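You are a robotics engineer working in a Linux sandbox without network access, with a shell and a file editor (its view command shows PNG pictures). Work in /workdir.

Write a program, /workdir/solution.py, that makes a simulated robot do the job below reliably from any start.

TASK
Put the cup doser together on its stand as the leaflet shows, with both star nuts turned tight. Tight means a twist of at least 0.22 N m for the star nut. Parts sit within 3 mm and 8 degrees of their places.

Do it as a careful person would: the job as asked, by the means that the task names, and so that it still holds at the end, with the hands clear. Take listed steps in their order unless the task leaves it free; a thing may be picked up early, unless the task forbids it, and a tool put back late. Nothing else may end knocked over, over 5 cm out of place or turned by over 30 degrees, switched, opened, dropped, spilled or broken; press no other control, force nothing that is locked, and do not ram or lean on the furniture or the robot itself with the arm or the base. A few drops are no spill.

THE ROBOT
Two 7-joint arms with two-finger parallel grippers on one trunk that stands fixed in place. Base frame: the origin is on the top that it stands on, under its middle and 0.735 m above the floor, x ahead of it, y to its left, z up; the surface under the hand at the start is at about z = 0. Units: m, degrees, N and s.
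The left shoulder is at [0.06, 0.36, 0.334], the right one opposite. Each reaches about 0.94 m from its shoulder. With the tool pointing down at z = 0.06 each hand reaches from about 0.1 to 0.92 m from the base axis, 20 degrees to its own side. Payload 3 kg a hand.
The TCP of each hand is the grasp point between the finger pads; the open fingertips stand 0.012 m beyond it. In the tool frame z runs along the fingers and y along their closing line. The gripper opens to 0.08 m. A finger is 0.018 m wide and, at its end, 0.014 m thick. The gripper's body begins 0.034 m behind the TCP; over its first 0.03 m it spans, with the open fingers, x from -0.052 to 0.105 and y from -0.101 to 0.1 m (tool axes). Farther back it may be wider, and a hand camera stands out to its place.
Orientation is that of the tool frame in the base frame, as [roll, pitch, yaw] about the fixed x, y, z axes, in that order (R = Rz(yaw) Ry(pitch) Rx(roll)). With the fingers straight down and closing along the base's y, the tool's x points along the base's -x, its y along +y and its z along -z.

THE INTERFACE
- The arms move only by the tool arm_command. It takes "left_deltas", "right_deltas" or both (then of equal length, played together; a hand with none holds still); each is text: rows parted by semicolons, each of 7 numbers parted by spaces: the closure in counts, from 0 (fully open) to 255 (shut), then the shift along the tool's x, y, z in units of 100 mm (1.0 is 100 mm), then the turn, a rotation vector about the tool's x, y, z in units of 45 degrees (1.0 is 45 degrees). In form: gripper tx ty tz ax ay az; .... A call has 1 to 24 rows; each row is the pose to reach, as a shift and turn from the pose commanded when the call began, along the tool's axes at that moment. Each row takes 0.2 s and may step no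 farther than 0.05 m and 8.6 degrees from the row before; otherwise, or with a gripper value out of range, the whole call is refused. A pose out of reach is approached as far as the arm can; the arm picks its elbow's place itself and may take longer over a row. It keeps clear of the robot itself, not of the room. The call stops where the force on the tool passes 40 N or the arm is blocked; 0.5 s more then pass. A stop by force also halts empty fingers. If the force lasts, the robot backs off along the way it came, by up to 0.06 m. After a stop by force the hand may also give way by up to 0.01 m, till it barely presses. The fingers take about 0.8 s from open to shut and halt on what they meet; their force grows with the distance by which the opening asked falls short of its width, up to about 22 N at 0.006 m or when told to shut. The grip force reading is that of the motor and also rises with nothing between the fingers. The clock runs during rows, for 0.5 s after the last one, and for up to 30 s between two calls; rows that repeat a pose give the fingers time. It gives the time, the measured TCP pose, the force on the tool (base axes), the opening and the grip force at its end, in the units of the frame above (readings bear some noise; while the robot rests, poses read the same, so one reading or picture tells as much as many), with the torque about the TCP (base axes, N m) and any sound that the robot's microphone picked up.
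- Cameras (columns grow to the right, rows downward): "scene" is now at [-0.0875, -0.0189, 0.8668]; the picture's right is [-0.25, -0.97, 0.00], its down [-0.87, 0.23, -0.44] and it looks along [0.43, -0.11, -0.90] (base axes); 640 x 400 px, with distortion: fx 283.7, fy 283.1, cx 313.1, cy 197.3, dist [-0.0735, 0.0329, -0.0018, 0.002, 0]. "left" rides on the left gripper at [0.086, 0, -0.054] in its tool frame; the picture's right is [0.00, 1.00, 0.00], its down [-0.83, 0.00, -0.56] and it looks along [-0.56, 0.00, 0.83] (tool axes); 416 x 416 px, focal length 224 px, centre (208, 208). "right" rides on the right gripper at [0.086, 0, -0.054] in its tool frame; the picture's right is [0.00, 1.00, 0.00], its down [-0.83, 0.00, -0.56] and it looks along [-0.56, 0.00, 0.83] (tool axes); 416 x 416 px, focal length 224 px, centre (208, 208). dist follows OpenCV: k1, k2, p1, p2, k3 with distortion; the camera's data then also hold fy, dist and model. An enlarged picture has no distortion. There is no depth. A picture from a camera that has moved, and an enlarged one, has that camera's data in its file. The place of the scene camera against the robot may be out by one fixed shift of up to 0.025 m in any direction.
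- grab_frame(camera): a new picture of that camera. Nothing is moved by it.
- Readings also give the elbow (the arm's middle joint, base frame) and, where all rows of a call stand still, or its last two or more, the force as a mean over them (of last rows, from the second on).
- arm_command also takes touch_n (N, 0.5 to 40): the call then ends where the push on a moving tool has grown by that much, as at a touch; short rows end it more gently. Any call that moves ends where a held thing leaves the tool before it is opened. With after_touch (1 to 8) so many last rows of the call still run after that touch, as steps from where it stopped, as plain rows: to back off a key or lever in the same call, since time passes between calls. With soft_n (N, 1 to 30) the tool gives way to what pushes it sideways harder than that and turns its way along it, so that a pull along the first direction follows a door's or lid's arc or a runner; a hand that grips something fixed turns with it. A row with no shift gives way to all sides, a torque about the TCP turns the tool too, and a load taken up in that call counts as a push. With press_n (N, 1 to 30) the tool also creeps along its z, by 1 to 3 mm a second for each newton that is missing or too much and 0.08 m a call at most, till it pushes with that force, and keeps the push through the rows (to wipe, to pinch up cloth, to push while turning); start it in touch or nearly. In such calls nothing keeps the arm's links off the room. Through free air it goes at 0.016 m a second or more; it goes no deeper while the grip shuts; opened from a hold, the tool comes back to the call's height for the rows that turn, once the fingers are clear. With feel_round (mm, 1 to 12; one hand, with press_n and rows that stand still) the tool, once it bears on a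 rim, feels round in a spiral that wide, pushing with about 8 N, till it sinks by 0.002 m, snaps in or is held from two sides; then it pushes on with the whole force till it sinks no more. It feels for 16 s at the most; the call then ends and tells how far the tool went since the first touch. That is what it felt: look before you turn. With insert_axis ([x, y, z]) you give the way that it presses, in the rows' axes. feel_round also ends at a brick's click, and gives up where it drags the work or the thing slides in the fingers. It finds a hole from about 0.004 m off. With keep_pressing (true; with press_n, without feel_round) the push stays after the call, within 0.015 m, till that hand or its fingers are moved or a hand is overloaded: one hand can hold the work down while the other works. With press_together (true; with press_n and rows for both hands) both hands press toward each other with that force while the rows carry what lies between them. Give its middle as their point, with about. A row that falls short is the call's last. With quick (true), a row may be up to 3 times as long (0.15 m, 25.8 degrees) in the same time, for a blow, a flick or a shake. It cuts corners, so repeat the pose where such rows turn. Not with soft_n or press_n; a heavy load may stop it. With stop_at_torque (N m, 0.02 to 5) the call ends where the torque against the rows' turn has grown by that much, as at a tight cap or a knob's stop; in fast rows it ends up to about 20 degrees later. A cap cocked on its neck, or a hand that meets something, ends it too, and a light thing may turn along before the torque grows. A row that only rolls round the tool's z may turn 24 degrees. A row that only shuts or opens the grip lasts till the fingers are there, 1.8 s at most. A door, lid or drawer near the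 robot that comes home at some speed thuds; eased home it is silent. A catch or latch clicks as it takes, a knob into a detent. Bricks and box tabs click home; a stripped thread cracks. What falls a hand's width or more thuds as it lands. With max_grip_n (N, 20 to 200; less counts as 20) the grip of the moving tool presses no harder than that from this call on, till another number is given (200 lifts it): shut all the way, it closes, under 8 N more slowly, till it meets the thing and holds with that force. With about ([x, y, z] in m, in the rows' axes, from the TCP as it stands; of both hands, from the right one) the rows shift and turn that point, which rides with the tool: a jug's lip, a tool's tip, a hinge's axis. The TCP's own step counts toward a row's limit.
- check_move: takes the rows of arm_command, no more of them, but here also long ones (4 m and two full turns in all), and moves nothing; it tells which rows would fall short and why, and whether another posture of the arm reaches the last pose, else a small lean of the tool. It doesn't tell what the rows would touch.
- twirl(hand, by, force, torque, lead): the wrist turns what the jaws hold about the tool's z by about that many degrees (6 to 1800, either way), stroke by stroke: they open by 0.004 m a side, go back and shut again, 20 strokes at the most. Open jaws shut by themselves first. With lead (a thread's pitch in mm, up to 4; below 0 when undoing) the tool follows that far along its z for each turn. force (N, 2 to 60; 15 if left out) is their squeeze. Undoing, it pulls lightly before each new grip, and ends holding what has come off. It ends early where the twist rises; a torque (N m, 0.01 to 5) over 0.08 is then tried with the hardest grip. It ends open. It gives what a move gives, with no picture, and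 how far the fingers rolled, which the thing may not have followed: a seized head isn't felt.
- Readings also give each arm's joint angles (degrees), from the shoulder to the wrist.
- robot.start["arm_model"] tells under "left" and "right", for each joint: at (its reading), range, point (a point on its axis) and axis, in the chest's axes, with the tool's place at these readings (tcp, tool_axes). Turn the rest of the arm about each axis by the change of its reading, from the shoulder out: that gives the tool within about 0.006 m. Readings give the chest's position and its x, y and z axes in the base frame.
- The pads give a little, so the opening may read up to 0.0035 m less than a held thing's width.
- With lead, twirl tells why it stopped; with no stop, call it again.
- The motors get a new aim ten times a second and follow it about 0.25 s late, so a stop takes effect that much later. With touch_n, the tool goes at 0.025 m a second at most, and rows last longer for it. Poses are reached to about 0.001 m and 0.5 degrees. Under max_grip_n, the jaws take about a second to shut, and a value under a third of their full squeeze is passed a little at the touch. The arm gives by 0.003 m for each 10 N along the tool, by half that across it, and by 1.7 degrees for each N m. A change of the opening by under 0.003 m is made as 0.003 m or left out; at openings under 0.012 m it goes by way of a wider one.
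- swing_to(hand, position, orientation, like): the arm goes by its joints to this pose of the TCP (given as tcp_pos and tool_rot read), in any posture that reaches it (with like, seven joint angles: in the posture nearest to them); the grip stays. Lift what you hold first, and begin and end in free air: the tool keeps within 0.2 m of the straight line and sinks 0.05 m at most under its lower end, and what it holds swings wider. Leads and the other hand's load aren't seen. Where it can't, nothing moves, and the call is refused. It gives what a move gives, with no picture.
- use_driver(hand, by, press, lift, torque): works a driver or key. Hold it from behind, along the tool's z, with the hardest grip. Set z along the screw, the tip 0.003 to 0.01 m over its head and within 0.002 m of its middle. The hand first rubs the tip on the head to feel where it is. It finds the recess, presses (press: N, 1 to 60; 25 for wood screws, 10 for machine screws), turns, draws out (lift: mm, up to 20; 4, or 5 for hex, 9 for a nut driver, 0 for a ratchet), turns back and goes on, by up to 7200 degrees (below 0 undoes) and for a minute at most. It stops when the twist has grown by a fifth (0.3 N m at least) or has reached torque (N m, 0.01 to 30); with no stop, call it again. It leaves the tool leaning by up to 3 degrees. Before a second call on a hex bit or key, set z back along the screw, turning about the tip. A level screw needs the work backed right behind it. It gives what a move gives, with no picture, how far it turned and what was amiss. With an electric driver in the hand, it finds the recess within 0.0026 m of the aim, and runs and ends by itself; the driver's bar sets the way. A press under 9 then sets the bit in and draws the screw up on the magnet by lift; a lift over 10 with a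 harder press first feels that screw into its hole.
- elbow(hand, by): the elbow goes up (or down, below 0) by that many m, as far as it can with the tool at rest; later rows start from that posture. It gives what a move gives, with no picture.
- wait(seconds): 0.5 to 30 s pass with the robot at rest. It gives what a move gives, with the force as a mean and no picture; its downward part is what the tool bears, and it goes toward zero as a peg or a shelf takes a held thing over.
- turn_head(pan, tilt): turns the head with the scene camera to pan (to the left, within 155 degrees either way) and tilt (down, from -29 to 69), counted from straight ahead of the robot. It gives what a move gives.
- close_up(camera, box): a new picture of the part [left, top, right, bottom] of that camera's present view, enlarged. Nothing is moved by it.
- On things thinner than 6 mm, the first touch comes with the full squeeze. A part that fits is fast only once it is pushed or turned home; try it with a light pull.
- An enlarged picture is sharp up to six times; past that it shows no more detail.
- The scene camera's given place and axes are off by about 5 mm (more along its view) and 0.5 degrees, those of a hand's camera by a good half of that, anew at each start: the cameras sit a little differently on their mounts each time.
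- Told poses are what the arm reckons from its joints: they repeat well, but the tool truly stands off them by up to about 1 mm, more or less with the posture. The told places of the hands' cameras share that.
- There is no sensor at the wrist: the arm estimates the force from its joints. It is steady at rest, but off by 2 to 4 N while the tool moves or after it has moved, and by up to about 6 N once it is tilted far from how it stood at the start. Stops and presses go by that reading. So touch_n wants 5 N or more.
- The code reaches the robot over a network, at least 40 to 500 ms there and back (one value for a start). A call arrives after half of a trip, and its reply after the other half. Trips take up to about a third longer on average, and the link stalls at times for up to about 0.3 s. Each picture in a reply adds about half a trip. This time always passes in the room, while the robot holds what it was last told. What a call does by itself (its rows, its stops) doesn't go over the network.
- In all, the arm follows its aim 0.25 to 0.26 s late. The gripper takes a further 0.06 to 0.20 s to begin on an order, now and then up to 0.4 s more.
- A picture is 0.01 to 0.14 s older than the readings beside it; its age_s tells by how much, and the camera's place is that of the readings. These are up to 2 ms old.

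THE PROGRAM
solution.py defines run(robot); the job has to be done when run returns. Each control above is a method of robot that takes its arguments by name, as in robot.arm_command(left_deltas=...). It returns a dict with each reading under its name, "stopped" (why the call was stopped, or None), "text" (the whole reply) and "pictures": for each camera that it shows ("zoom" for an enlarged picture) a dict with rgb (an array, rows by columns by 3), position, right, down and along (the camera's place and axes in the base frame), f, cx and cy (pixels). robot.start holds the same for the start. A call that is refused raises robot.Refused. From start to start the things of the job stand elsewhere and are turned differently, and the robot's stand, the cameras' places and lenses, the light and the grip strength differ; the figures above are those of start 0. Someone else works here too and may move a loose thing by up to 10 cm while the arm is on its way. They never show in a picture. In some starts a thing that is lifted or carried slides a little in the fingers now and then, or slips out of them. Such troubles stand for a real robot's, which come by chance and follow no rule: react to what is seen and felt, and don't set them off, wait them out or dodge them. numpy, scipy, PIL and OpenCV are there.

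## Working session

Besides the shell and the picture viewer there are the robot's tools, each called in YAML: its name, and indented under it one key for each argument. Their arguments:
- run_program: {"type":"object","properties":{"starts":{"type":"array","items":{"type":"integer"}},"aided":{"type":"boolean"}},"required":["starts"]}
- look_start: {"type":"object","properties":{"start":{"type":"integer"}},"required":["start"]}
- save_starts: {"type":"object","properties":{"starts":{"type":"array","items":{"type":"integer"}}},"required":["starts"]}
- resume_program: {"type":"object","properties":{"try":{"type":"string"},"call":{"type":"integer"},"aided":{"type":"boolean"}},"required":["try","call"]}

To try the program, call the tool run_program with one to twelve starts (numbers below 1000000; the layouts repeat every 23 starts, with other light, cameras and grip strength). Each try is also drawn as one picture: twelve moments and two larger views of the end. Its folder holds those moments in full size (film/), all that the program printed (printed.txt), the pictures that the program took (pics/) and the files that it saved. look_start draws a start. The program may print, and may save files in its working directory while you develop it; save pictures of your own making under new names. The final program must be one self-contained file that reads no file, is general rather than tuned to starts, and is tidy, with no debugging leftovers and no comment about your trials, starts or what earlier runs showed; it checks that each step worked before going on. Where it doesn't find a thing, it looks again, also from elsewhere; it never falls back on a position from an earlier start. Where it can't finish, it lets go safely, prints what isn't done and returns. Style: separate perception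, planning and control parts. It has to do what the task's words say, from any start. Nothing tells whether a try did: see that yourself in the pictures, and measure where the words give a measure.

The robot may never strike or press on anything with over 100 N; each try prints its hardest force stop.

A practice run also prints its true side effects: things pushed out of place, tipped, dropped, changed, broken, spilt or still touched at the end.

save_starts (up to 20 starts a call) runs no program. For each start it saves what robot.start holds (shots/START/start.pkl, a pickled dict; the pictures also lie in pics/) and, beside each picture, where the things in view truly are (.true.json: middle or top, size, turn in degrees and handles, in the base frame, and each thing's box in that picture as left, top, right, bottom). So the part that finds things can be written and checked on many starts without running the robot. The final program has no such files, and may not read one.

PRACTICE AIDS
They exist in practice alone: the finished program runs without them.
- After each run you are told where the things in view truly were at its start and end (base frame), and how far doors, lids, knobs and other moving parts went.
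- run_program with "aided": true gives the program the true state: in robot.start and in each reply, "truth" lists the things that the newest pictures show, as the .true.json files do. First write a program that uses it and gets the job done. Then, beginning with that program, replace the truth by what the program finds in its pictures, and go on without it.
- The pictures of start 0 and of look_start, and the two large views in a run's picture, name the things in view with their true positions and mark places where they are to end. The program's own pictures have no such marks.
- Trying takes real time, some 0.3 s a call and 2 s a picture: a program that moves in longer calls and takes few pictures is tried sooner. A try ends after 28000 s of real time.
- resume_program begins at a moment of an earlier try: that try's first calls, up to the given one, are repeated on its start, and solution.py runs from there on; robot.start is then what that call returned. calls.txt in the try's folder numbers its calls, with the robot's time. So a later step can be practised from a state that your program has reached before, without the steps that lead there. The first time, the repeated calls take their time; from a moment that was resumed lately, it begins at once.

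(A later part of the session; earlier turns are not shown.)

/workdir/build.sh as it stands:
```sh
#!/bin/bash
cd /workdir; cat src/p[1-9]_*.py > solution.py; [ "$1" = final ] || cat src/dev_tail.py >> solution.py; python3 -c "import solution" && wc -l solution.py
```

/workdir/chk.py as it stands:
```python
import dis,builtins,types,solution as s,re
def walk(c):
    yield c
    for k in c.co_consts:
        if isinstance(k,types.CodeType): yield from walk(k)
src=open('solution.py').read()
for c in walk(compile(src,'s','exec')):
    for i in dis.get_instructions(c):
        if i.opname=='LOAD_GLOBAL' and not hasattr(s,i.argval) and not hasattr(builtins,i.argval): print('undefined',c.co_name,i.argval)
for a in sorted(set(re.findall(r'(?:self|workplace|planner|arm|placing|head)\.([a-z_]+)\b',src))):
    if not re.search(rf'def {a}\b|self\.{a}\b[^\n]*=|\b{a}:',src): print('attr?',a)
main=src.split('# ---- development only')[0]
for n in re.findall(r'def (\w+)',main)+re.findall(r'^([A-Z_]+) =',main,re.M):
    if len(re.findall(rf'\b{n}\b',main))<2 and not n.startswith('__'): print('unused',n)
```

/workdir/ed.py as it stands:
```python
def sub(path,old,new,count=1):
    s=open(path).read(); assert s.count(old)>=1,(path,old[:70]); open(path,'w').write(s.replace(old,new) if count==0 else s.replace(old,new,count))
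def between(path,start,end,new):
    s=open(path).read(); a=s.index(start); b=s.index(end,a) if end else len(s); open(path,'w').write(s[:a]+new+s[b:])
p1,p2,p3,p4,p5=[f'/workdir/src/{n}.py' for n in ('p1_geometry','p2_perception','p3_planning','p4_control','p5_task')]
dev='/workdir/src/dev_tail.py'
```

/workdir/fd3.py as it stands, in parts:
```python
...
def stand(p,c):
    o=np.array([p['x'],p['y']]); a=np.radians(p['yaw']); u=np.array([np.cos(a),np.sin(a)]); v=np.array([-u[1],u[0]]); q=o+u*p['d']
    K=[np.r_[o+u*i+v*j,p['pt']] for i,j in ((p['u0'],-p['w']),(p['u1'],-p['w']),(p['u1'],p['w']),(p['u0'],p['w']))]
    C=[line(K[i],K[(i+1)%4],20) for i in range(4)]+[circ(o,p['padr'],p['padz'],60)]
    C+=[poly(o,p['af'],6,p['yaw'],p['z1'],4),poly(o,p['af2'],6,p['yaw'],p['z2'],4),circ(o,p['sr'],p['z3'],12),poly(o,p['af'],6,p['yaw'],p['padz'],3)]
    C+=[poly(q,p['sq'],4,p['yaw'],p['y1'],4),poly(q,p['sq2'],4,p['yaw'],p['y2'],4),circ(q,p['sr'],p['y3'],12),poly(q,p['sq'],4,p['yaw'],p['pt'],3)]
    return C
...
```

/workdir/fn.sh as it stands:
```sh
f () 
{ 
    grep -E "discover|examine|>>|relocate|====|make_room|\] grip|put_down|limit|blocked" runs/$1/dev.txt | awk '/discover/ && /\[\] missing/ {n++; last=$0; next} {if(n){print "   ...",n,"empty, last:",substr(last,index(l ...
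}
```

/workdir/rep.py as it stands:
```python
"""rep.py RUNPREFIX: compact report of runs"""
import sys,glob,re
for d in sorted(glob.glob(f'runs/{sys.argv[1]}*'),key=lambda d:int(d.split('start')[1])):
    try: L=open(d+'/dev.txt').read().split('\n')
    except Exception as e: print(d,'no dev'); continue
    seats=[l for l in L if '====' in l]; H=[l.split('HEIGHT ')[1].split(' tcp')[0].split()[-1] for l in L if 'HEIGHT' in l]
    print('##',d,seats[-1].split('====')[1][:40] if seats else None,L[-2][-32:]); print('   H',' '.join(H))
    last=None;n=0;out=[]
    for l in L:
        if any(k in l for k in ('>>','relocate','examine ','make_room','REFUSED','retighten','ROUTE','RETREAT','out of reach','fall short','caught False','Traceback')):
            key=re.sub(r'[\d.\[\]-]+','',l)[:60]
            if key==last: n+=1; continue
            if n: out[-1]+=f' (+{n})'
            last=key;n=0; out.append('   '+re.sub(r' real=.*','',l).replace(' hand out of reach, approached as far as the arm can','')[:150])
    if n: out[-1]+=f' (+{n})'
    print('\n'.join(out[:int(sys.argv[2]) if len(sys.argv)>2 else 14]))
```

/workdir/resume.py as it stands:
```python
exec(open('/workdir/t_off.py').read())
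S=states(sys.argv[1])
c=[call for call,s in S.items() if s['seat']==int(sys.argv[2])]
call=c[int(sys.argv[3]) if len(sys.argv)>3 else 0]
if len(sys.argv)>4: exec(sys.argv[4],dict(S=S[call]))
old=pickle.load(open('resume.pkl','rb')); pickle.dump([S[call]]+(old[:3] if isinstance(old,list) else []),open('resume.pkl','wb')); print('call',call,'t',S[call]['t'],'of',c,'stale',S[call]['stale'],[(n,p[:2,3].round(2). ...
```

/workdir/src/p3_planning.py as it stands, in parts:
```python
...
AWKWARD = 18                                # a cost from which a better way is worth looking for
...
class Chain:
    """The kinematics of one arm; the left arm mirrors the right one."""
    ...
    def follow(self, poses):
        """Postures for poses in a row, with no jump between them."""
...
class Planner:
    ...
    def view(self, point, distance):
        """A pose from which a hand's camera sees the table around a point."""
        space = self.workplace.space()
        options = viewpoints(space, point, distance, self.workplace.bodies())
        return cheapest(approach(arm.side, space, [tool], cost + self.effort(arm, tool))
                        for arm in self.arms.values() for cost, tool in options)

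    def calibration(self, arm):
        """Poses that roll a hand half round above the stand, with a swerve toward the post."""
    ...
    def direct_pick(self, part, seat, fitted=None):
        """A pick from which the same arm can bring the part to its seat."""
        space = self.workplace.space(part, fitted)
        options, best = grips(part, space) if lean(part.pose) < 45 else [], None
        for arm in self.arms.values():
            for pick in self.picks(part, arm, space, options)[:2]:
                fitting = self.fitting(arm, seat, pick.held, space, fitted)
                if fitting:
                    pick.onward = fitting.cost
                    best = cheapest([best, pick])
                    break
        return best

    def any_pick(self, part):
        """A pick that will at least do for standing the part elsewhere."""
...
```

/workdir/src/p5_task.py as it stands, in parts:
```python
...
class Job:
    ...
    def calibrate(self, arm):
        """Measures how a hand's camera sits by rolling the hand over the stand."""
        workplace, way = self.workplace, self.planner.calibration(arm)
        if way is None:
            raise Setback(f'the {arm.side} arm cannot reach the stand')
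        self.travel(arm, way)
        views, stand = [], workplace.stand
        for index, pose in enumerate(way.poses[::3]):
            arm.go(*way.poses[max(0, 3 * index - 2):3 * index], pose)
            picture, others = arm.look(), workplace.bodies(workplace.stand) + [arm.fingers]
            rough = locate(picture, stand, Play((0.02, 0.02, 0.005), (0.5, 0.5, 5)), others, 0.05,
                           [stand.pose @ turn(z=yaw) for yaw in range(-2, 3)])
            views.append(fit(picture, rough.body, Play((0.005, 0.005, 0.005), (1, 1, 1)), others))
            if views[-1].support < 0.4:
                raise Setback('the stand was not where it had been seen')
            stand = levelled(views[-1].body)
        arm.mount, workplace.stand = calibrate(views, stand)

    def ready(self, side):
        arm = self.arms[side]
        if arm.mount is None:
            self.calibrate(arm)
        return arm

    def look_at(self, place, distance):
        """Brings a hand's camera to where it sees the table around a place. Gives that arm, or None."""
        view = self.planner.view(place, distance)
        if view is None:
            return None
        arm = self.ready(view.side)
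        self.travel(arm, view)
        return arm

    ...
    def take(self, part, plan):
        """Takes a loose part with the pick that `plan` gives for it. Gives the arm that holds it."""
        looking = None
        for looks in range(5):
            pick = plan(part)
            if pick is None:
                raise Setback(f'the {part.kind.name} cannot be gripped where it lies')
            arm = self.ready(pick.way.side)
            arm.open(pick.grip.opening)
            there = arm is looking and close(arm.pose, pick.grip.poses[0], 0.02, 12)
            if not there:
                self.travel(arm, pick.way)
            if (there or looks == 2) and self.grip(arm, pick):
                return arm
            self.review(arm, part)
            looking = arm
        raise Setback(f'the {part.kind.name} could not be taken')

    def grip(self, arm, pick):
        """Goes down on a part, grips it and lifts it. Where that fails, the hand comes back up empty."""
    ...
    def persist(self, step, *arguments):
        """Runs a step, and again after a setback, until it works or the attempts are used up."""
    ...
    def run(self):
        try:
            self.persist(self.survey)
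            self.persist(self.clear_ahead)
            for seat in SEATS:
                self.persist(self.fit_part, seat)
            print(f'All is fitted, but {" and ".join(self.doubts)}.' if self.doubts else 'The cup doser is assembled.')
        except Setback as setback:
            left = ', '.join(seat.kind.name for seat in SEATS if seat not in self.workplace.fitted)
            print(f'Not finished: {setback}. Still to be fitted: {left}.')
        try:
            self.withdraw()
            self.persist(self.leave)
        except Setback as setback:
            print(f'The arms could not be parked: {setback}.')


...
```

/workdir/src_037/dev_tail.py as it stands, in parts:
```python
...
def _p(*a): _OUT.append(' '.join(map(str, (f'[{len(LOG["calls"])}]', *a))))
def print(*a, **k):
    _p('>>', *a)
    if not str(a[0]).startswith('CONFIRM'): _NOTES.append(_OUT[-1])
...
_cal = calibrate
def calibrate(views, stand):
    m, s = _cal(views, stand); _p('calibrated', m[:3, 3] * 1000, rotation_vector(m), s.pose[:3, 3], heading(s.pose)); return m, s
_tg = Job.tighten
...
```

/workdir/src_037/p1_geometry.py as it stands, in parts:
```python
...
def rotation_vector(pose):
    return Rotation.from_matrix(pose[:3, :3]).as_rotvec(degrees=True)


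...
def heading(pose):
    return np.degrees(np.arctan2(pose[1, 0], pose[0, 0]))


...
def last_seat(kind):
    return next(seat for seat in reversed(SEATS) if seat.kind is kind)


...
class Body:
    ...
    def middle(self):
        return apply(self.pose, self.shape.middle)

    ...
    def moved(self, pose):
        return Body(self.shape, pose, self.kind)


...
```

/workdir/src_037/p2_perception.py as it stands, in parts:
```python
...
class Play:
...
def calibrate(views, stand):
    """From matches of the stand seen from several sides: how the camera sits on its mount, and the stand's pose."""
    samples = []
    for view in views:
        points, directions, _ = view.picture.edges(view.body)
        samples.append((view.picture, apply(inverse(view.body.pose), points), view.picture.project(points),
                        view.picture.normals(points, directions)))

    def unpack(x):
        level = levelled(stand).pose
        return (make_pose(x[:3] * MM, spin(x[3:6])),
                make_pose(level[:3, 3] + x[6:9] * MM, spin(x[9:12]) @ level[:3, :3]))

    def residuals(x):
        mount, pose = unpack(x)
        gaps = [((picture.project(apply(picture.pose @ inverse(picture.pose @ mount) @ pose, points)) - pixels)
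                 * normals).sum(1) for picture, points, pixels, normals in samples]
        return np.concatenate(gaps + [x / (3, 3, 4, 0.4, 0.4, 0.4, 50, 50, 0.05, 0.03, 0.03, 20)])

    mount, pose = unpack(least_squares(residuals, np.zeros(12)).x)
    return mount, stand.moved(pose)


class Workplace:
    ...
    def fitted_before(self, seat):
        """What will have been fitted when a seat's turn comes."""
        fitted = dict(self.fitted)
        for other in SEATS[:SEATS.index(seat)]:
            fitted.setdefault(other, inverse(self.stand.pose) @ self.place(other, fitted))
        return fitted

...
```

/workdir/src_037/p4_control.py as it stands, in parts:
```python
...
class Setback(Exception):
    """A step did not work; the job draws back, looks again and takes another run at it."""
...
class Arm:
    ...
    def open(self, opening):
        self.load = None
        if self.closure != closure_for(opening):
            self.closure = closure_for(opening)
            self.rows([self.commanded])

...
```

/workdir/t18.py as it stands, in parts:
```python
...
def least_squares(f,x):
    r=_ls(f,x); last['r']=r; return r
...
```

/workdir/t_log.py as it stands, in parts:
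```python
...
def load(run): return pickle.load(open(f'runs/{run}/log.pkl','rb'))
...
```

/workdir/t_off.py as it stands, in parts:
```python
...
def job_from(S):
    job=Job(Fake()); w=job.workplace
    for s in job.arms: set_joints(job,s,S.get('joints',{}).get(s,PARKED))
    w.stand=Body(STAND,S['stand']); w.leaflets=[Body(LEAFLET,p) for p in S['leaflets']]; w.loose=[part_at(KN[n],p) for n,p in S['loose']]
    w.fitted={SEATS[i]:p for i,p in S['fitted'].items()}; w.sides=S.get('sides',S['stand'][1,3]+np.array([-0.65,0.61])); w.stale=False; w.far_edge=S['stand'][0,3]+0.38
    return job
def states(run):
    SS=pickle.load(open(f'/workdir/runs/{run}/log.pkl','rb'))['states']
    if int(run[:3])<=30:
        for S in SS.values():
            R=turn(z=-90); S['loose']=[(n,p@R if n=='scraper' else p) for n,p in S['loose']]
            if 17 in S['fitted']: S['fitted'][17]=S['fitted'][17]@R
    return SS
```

```bash
cd /workdir && python3 - <<'E'
exec(open('ed.py').read())
sub(p2,'''    """From matches of the stand seen from several sides: how the camera sits on its mount, and the stand's pose."""
''','''    """From matches of the stand seen from several sides: how the camera sits on its mount, and the stand's pose.

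    Third comes by how many pixels the views still disagree.
    """
''')
sub(p2,'''    mount, pose = unpack(least_squares(residuals, np.zeros(12)).x)
    return mount, stand.moved(pose)
''','''    solution = least_squares(residuals, np.zeros(12))
    mount, pose = unpack(solution.x)
    return mount, stand.moved(pose), np.sqrt(np.mean(solution.fun[:-12] ** 2))
''')
sub(p5,'''        arm.mount, workplace.stand = calibrate(views, stand)
''','''        mount, stand, misfit = calibrate(views, stand)
        if misfit > 0.5:
            self.planner.dead_ends.append((arm, way.poses[0]))
            raise Setback(f'the {arm.side} hand got views of the stand that do not agree')
        arm.mount, workplace.stand = mount, stand
''')
sub(p5,'''            self.persist(self.survey)
''','''            self.persist(self.survey)
            for side in self.arms:
                self.persist(self.ready, side)
''')
sub(p5,'''    def ready(self, side):
        arm = self.arms[side]
        if arm.mount is None:
            self.calibrate(arm)
        return arm

''','')
sub(p5,'''            for side in self.arms:
                self.persist(self.ready, side)
''','''            for arm in self.arms.values():
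                if arm.mount is None:
                    self.persist(self.calibrate, arm)
''')
sub(p5,"arm = self.ready(view.side)","arm = self.arms[view.side]")
sub(p5,"arm = self.ready(pick.way.side)","arm = self.arms[pick.way.side]")
sub(dev,"m, s = _cal(views, stand); _p('calibrated', m[:3, 3] * 1000, rotation_vector(m), s.pose[:3, 3], heading(s.pose)); return m, s","m, s, e = _cal(views, stand); _p('calibrated', m[:3, 3] * 1000, rotation_vector(m), s.pose[:3, 3], heading(s.pose), 'misfit %.2f' % e); return m, s, e")
E
grep -n "ready" src/*.py; ls shots | head -40 | tr '\n' ' '
cat > t19.py <<'E'
exec(open('/workdir/t_off.py').read())
import os
seen={}
for d in sorted(glob.glob('runs/02[79]*')+glob.glob('runs/03[057]*')):
    if not os.path.exists(d+'/log.pkl'): continue
    n=int(d.split('start')[1]); 
    try: SS=states(d[5:])
    except Exception as e: continue
    if not SS: continue
    S=SS[min(SS)]
    if S['seat']!=0: continue
    seen[n%23]=(d[5:],S)
print(sorted(seen))
pickle.dump(seen,open('layouts.pkl','wb'))
for k,(d,S) in sorted(seen.items()):
    job=job_from(dict(S,loose=[],joints={}))
    print(k,d,S['stand'][:2,3].round(2),round(heading(S['stand'])),[ (w and round(w.cost,1)) for w in (job.planner.calibration(a) for a in job.arms.values())],len(S['loose']))
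E
python3 t19.py
```

```text
src/p5_task.py:442:        """Goes down on a nut that is already on its stud, and tightens it."""
0 1 10 11 2 3 4 5 6 7 8 9 [0, 1, 2, 3, 4, 5, 6, 7, 8, 9, 10, 11, 12, 13, 14, 15, 16, 17, 18, 19, 20, 21, 22]
0 037_start322 [ 0.39 -0.19] -90 [np.float64(5.0), np.float64(6.1)] 20
1 035_start300 [ 0.39 -0.09] -90 [np.float64(4.9), np.float64(5.0)] 20
2 037_start324 [ 0.39 -0.09] -90 [np.float64(5.0), np.float64(4.9)] 20
3 037_start325 [0.34 0.06] -90 [np.float64(5.2), np.float64(5.6)] 20
4 037_start326 [0.39 0.01] -90 [np.float64(5.4), np.float64(6.3)] 20
5 037_start327 [0.39 0.11] -90 [np.float64(4.9), np.float64(4.9)] 20
6 037_start328 [0.39 0.01] -90 [np.float64(5.3), np.float64(6.2)] 20
7 037_start329 [0.39 0.11] -90 [np.float64(4.9), np.float64(4.9)] 20
8 037_start330 [ 0.39 -0.09] -90 [np.float64(4.9), np.float64(4.9)] 20
9 037_start331 [ 0.39 -0.19] -90 [np.float64(5.0), np.float64(6.0)] 20
10 035_start309 [ 0.39 -0.19] -90 [np.float64(5.0), np.float64(6.1)] 20
11 035_start310 [ 0.39 -0.19] -90 [np.float64(5.0), np.float64(6.1)] 20
12 035_start311 [0.39 0.21] -90 [np.float64(5.7), np.float64(5.1)] 20
13 029_start105 [ 0.39 -0.09] -90 [np.float64(4.9), np.float64(4.9)] 20
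14 037_start313 [ 0.39 -0.19] -90 [np.float64(5.0), np.float64(6.1)] 20
15 029_start107 [0.39 0.01] -90 [np.float64(5.3), np.float64(6.3)] 20
16 029_start108 [ 0.39 -0.04] -90 [np.float64(4.9), np.float64(5.1)] 20
17 029_start109 [0.39 0.01] -90 [np.float64(5.3), np.float64(6.3)] 20
18 029_start110 [0.39 0.01] -90 [np.float64(5.3), np.float64(6.3)] 20
19 029_start111 [ 0.39 -0.19] -90 [np.float64(5.0), np.float64(6.1)] 20
20 029_start112 [ 0.39 -0.14] -90 [np.float64(5.0), np.float64(5.1)] 20
21 030_start251 [0.39 0.01] -90 [np.float64(5.3), np.float64(7.0)] 20
22 029_start45 [ 0.39 -0.09] -90 [np.float64(5.0), np.float64(4.9)] 20
```

```bash
cd /workdir && cat > t20.py <<'E'
exec(open('/workdir/t_off.py').read())
seen=pickle.load(open('layouts.pkl','rb'))
for k,(d,S) in sorted(seen.items()):
    if k%2!=int(sys.argv[1]): continue
    job=job_from(dict(S,joints={})); w=job.workplace; out=[]; t=time.process_time()
    for part in list(w.loose):
        seat=last_seat(part.kind)
        pick=job.planner.direct_pick(part,seat,w.fitted_before(seat))
        if pick and pick.way.cost<AWKWARD: continue
        a=job.planner.any_pick(part)
        gap=a and min(map(Chain(a.way.side).shoulder_gap,Chain(a.way.side).follow(a.grip.poses)))
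        out.append(f"{part.kind.name}@{part.middle[0]:.2f},{part.middle[1]:.2f} d={pick and round(pick.way.cost)} a={a and (a.way.side[0],round(a.way.cost),round(gap*1000))}")
    print(k,round(time.process_time()-t),out,flush=True)
E
(python3 t20.py 0 > a.txt 2>&1 &) ; timeout 560 python3 t20.py 1 > b.txt 2>&1; sleep 5; sort -n a.txt b.txt | cut -c1-420
```

```text
0 10 ["cup liner@0.24,-0.35 d=None a=('l', 9, 23)", "dosing cup@0.60,0.10 d=22 a=('r', 7, 271)", "dosing cup@0.12,0.22 d=None a=('r', 8, 91)", "cup liner@0.20,-0.53 d=None a=('r', 10, 667)"]
1 7 ["star nut@0.23,-0.41 d=None a=('r', 10, 608)"]
2 9 ["thrust ring@0.30,0.39 d=None a=('r', 7, 20)", "cup liner@0.22,-0.39 d=None a=('l', 10, 31)", "dosing cup@0.28,0.31 d=None a=('r', 6, 25)", "cup liner@0.24,-0.55 d=None a=('r', 9, 642)"]
3 11 ["thrust ring@0.02,0.22 d=None a=('r', 16, 88)", "dosing cup@0.33,0.41 d=28 a=('l', 9, 591)", "dosing cup@0.24,0.50 d=None a=('l', 10, 650)", "dose spacer@0.00,-0.12 d=None a=('l', 12, 31)"]
4 11 ["cup liner@0.28,-0.33 d=None a=('l', 7, 19)", "cup liner@0.22,-0.28 d=None a=('l', 8, 18)", "dosing cup@0.09,0.20 d=18 a=('r', 6, 82)", "dosing cup@0.30,0.43 d=None a=('l', 8, 631)", "dosing cup@0.24,0.26 d=27 a=('r', 6, 27)", "cup liner@0.22,-0.51 d=None a=('r', 10, 652)"]
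5 12 ["thrust ring@0.27,0.40 d=None a=('r', 8, 34)", "cup liner@0.29,-0.31 d=23 a=('l', 6, 25)", "dosing cup@0.29,0.47 d=None a=('l', 8, 642)", "dosing cup@0.20,0.54 d=None a=('l', 10, 665)", "dosing cup@0.19,0.46 d=None a=('l', 15, 670)"]
6 12 ["liner disc@0.24,-0.43 d=None a=('r', 10, 630)", "dosing cup@0.20,0.38 d=None a=('l', 17, 602)", "dosing cup@0.23,0.28 d=None a=('r', 6, 26)", "thrust ring@0.22,0.48 d=None a=('l', 10, 649)"]
7 11 ["cup liner@0.21,-0.24 d=None a=('l', 6, 48)", "cup liner@0.15,-0.25 d=None a=('l', 10, 76)", "dosing cup@0.20,0.41 d=None a=('l', 16, 650)"]
8 9 ["cup liner@0.27,-0.34 d=None a=('l', 7, 24)", "dosing cup@0.29,0.35 d=None a=('r', 8, 26)", "cup liner@0.15,-0.57 d=None a=('r', 10, 672)"]
9 8 ["dose spacer@0.23,-0.32 d=None a=('l', 7, 34)", "star nut@0.13,0.01 d=19 a=('l', 7, 197)"]
10 16 ["star nut@0.23,-0.25 d=20 a=('l', 8, 21)", "cup liner@0.19,-0.45 d=None a=('r', 15, 606)", "cup liner@0.19,-0.53 d=None a=('r', 10, 667)", "dosing cup@0.09,-0.01 d=None a=('l', 17, 217)", "cup liner@0.11,-0.50 d=None a=('r', 19, 728)", "scraper@0.53,-0.01 d=19 a=('l', 9, 201)"]
11 9 ["dose spacer@0.24,-0.34 d=None a=('l', 7, 29)", "cup liner@0.19,-0.46 d=None a=('r', 11, 657)"]
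12 11 ["scraper@0.67,0.45 d=None a=('l', 16, 626)", "dose spacer@0.09,-0.02 d=None a=('r', 25, 238)", "dosing cup@0.27,0.50 d=None a=('l', 9, 637)"]
13 9 ["cup liner@0.27,-0.31 d=None a=('l', 7, 22)", "dosing cup@0.23,0.43 d=None a=('l', 11, 612)"]
14 10 ["cup liner@0.22,-0.43 d=None a=('r', 11, 647)", "cup liner@0.23,-0.36 d=None a=('l', 8, 21)", "star nut@0.21,-0.29 d=None a=('l', 7, 47)", "cup liner@0.11,-0.57 d=None a=('r', 10, 680)", "star nut@0.23,-0.52 d=None a=('r', 12, 688)"]
15 20 ["dose spacer@0.08,-0.22 d=None a=('l', 14, 105)", "cup liner@0.24,-0.30 d=None a=('l', 6, 25)", "cup liner@0.19,-0.36 d=None a=('l', 30, 12)", "dosing cup@0.22,0.34 d=None a=('r', 8, 34)", "cup liner@0.22,-0.45 d=None a=('r', 13, 639)", "cup liner@0.25,-0.51 d=None a=('r', 9, 649)", "dosing cup@0.17,0.40 d=None a=('l', 42, 671)", "dosing cup@0.08,-0.05 d=None a=('r', 16, 234)"]
16 8 ["dose spacer@0.24,-0.29 d=None a=('l', 6, 28)", "cup liner@0.28,-0.37 d=None a=('l', 8, 20)"]
17 11 ["cup liner@0.19,-0.39 d=None a=('r', 24, 605)", "dosing cup@0.20,0.32 d=None a=('r', 8, 32)", "dosing cup@0.28,0.51 d=None a=('l', 9, 636)"]
18 8 ["cup liner@0.26,-0.39 d=None a=('l', 8, 29)", "dosing cup@0.31,0.50 d=20 a=('l', 9, 627)"]
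19 11 ["thrust ring@0.10,-0.01 d=None a=('l', 10, 194)", "post sleeve@0.23,-0.40 d=None a=('r', 12, 642)", "cup liner@0.10,-0.48 d=None a=('r', 22, 753)"]
20 11 ["cup liner@0.24,-0.26 d=27 a=('l', 6, 28)", "dosing cup@0.08,0.07 d=20 a=('r', 8, 121)", "dosing cup@0.33,0.35 d=22 a=('r', 6, 25)", "star nut@0.11,-0.02 d=None a=('l', 14, 43)", "cup liner@0.12,-0.48 d=None a=('r', 22, 744)"]
21 12 ["dose spacer@0.12,-0.23 d=None a=('l', 17, 125)", "cup liner@0.32,-0.35 d=30 a=('l', 6, 26)", "cup liner@0.20,-0.29 d=None a=('l', 8, 37)", "dosing cup@0.23,0.44 d=None a=('l', 11, 582)", "dosing cup@0.33,0.46 d=19 a=('l', 8, 626)"]
```

```bash
cd /workdir && sleep 10; tail -1 a.txt | cut -c1-400; ./build.sh && python3 chk.py; python3 resume.py 037_start329 8 1 "S['limit']=500"; . ./fn.sh; f 037_start329 | tail -40
```

```text
22 10 ["cup liner@0.21,-0.36 d=None a=('l', 11, 17)", "cup liner@0.21,-0.24 d=21 a=('l', 7, 29)", "scraper@0.66,0.25 d=None a=('l', 6, 546)", "dosing cup@0.29,0.37 d=None a=('r', 7, 23)", "cup liner@0.16,-0.51 d=None a=('r', 11, 681)"]
2626 solution.py
call 386 t 678.9 of [346, 386, 388, 390, 392, 394, 396, 398, 400, 402, 404, 406, 408, 410] stale False [('dose spacer', [0.25, -0.16]), ('liner disc', [0.4, -0.17]), ('scraper', [0.56, 0.37]), ('cup liner', [0.48, -0.35]), ('cup liner', [0.42, -0.41]), ('cup liner', [0.32, -0.3]), ('cup liner', [0.14, -0.09]), ('cup liner', [0.21, -0.25]), ('cup liner', [0.15, -0.25]), ('star nut', [0.24, 0.0]), ('star nut', [0.08, 0.19])]
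[386] fit_part ==== 8 dosing cup t=678.9
[386] put_down  t=678.9
[388] >> Trying again: the right arm cannot get out of the way.
[388] fit_part ==== 8 dosing cup t=683.9
[388] put_down  t=683.9
[390] >> Trying again: the right arm cannot get out of the way.
[390] fit_part ==== 8 dosing cup t=688.4
[390] put_down  t=688.4
[392] >> Trying again: the right arm cannot get out of the way.
[392] fit_part ==== 8 dosing cup t=692.9
[392] put_down  t=692.9
[394] >> Trying again: the right arm cannot get out of the way.
[394] fit_part ==== 8 dosing cup t=697.4
[394] put_down  t=697.4
[396] >> Trying again: the right arm cannot get out of the way.
[396] fit_part ==== 8 dosing cup t=701.8
[396] put_down  t=701.8
[398] >> Trying again: the right arm cannot get out of the way.
[398] fit_part ==== 8 dosing cup t=706.9
[398] put_down  t=706.9
[400] >> Trying again: the right arm cannot get out of the way.
[400] fit_part ==== 8 dosing cup t=711.5
[400] put_down  t=711.5
[402] >> Trying again: the right arm cannot get out of the way.
[402] fit_part ==== 8 dosing cup t=716.0
[402] put_down  t=716.0
[404] >> Trying again: the right arm cannot get out of the way.
[404] fit_part ==== 8 dosing cup t=720.9
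[404] put_down  t=720.9
[406] >> Trying again: the right arm cannot get out of the way.
[406] fit_part ==== 8 dosing cup t=725.8
[406] put_down  t=725.8
[408] >> Trying again: the right arm cannot get out of the way.
[408] fit_part ==== 8 dosing cup t=730.6
[408] put_down  t=730.6
[410] >> Trying again: the right arm cannot get out of the way.
[410] fit_part ==== 8 dosing cup t=735.2
[410] put_down  t=735.2
[412] >> Not finished: the right arm cannot get out of the way. Still to be fitted: dosing cup, dose spacer, liner disc, cup liner, cup liner, cup lin
[412] put_down  t=739.8
```

resume_program:
  try: "037_start329"
  call: 386

```text
start 329: the program ran to its end; ended at 1179 s after 306 calls; force stops 0; side effects: doser liner is still touched; picture: runs/038_start329/film.png
truly, at the start (base frame, m): thrust ring middle [0.229, 0.107, 0.005], turned 63.0 degrees; cup disc middle [0.376, 0.368, 0.013], turned -87.0 degrees; dose spacer middle [0.254, -0.163, 0.007], turned -19.0 degrees; liner disc middle [0.404, -0.168, 0.013], turned -91.0 degrees; dosing cup middle [0.178, -0.002, 0.019], turned 168.0 degrees; cup liner middle [0.14, -0.085, 0.02], turned 37.0 degrees; dosing cup middle [0.363, 0.55, 0.019], turned 47.0 degrees; cup liner middle [0.156, -0.252, 0.02], turned 86.0 degrees; dosing cup middle [0.292, 0.572, 0.019], turned 90.0 degrees; cup liner middle [0.213, -0.244, 0.02], turned -174.0 degrees; dosing cup middle [0.704, 0.37, 0.019], turned 36.0 degrees; cup liner middle [0.422, -0.405, 0.02], turned 91.0 degrees; dosing cup middle [0.514, 0.595, 0.019], turned -163.0 degrees; cup liner middle [0.323, -0.304, 0.02], turned 137.0 degrees; dosing cup middle [0.202, 0.413, 0.019], turned -10.0 degrees; cup liner middle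 [0.483, -0.35, 0.02], turned -2.0 degrees
truly, at the end (base frame, m): cup disc middle [0.39, 0.11, 0.039], turned -90.0 degrees; liner disc middle [0.39, 0.11, 0.079], turned -90.0 degrees; cup liner middle [0.39, 0.055, 0.062], turned 53.0 degrees; dosing cup middle [0.391, 0.165, 0.037], turned -17.0 degrees; cup liner middle [0.156, -0.252, 0.02], turned 86.0 degrees; dosing cup middle [0.343, 0.137, 0.037], turned -89.0 degrees; cup liner middle [0.343, 0.137, 0.061], turned 136.0 degrees; dosing cup middle [0.438, 0.083, 0.037], turned 95.0 degrees; dosing cup middle [0.438, 0.137, 0.037], turned -89.0 degrees; cup liner middle [0.391, 0.165, 0.062], turned -29.0 degrees; dosing cup middle [0.343, 0.082, 0.037], turned -79.0 degrees; cup liner middle [0.437, 0.083, 0.063], turned -30.0 degrees; post sleeve middle [0.391, -0.002, 0.048], turned -83.0 degrees; leaf scraper middle [0.592, 0.365, 0.01], turned 177.0 degrees; star nut middle [0.084, 0.185, 0.011], turned -37.0 degrees; star nut middle [0.243, 0.001, 0.011], turned 37.0 degrees
[21] >> Trying again: the dosing cup has to be gripped anew.
[306] >> TIME UP 2 [306] END real 891 cpu 28
```

```bash
cd /workdir && head -30 runs/038_start329/dev.txt | cut -c1-200; python3 rep.py 038
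```

```text
[0] fit_part ==== 8 dosing cup t=678.9 real=380 cpu=1
[0] line_up right nudge -0.3 w 0.029 held [10.6629  0.0292 33.8656] t=678.9 real=380 cpu=1
[0] put_down  t=678.9 real=380 cpu=1
[1]   extra {'right hand would fall short': 'row 1 (row 1: the arm would meet the other arm; short by 0.006 m and 1.0 degrees; another posture of the arm reaches the last pose)'}
[16]   swung True right 2 [ 37.9  47.2  29.4  89.   11.1  49.4 -98.4] dq [-1.  0.  1. -0. -2.  1.  1.] elbow off 0.003 err 0.0009 0.59
[19]   call arm_command right {'touch_n': 5} stopped: stopped in row 6 (right hand): the force on the tool changed by as much as was asked [0.3367, 0.2921, 0.0349] F [1.4, -0.3, 1.6] T [-0.08, -0.02, 
[21] >> Trying again: the dosing cup has to be gripped anew.
[21] fit_part ==== 8 dosing cup t=706.9 real=402 cpu=2
[26]   swung True right 1 [ 61.3  43.2   7.8  87.8  -7.4  49.4 -47.9] dq [-5.  0.  6.  0. -6. -0.  4.] elbow off 0.015 err 0.0005 0.44
[28]   locate p0 sight dosing cup sup 0.67 shown 1.00 col 0.53 d [ 1.17 -0.66 -0.13] r [ 0.09  0.07 -0.78]
[28] grip right dosing cup [0.331, 0.295] cost 12.7 tilt 0 q [ 61.3  43.2   7.8  87.8  -7.4  49.4 -47.9] t=712.9 real=406 cpu=3
[30]   locate p1 sight dosing cup sup 0.49 shown 1.00 col 0.31 d [-0.48  0.71 -0.23] r [  0.05   0.   -15.61]
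[33] line_up right nudge -0.3 w 0.029 held [-0.6203  0.1008 38.4993] t=723.5 real=412 cpu=3
[35]   swung True right 1 [ 59.5   8.5  -1.9 131.8  -0.5  40.1  -2.2] dq [ 3.  0. -2. -0.  0.  1. -0.] elbow off 0.002 err 0.0005 0.36
[37]   fit p2 measure_load dosing cup sup 0.63 shown 0.85 col 0.30 d [-0.35 -0.09  0.01] r [ 0.28 -0.2  -0.08]
[37]   locate p2 measure_load dosing cup sup 0.62 shown 0.85 col 0.30 d [ 0.12  0.68 -0.37] r [ 0.71 -0.55 -2.84]
[37]   fit p2 sight_seat cup disc sup 0.67 shown 0.41 col 0.83 d [ 0.34  0.43 -0.06] r [-0.01 -0.01 -0.23]
[39]   fit p3 measure_load dosing cup sup 0.65 shown 0.85 col 0.20 d [0.25 0.06 0.01] r [ 0.19 -0.15 -0.07]
[39]   locate p3 measure_load dosing cup sup 0.64 shown 0.84 col 0.20 d [ 0.78  0.78 -0.51] r [ 0.36 -0.38 -2.97]
[39]   fit p3 sight_seat cup disc sup 0.82 shown 0.15 col 0.85 d [0.18 0.2  0.14] r [ 0.   -0.01  0.23]
[42] enter seated 56.1 short 0.0 t=737.0 real=424 cpu=3
[43]   pushed 6  to 62.6 at 62.3 F [1.5, 0.0, 0.3]
[44]   pushed 14  to 56.1 at 55.8 F [-1.1, -0.7, -0.5]
[47]   fit p4 sight_seat cup disc sup 0.66 shown 0.39 col 0.75 d [-0.03 -0.11  0.13] r [-0. -0. -0.]
[47] HEIGHT dosing cup -0.8 tcp 0.184
[47] fit_part ==== 9 dose spacer t=745.1 real=431 cpu=4
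[52]   swung True right 2 [-24.4  13.4 -73.2  94.8  13.1  81.5  -9. ] dq [ 66.   8. -73.  -0.  13.   2.  -9.] elbow off 0.056 err 0.0034 0.14
[63]   swung True left 2 [ 67.6  21.4   2.  125.4  -1.2  33.2 -49.7] dq [-2.  0.  1. -0. -1.  0.  0.] elbow off 0.003 err 0.0009 0.22
[65]   locate p5 sight dose spacer sup 0.88 shown 1.00 col 0.73 d [ 0.18  0.57 -0.03] r [-0.05  0.03 -0.1 ]
[65]   locate p5 sight cup liner sup 0.82 shown 1.00 col 0.95 d [ 0.92 -1.92  0.03] r [-0.02 -0.01 -7.8 ]
## runs/038_start329  15 cup liner t=1113.9 real=811 cpu=23 [306] END real 891 cpu 28
   H -0.8 -1.1 0.4 -0.8 -0.7 0.1 0.8
   [1]   extra {'right hand would fall short': 'row 1 (row 1: the arm would meet the other arm; short by 0.006 m and 1.0 degrees; another posture of the 
   [21] >> Trying again: the dosing cup has to be gripped anew.
   [266] relocate cup liner [0.211, -0.245] t=1113.9
   [306] >> TIME UP
```

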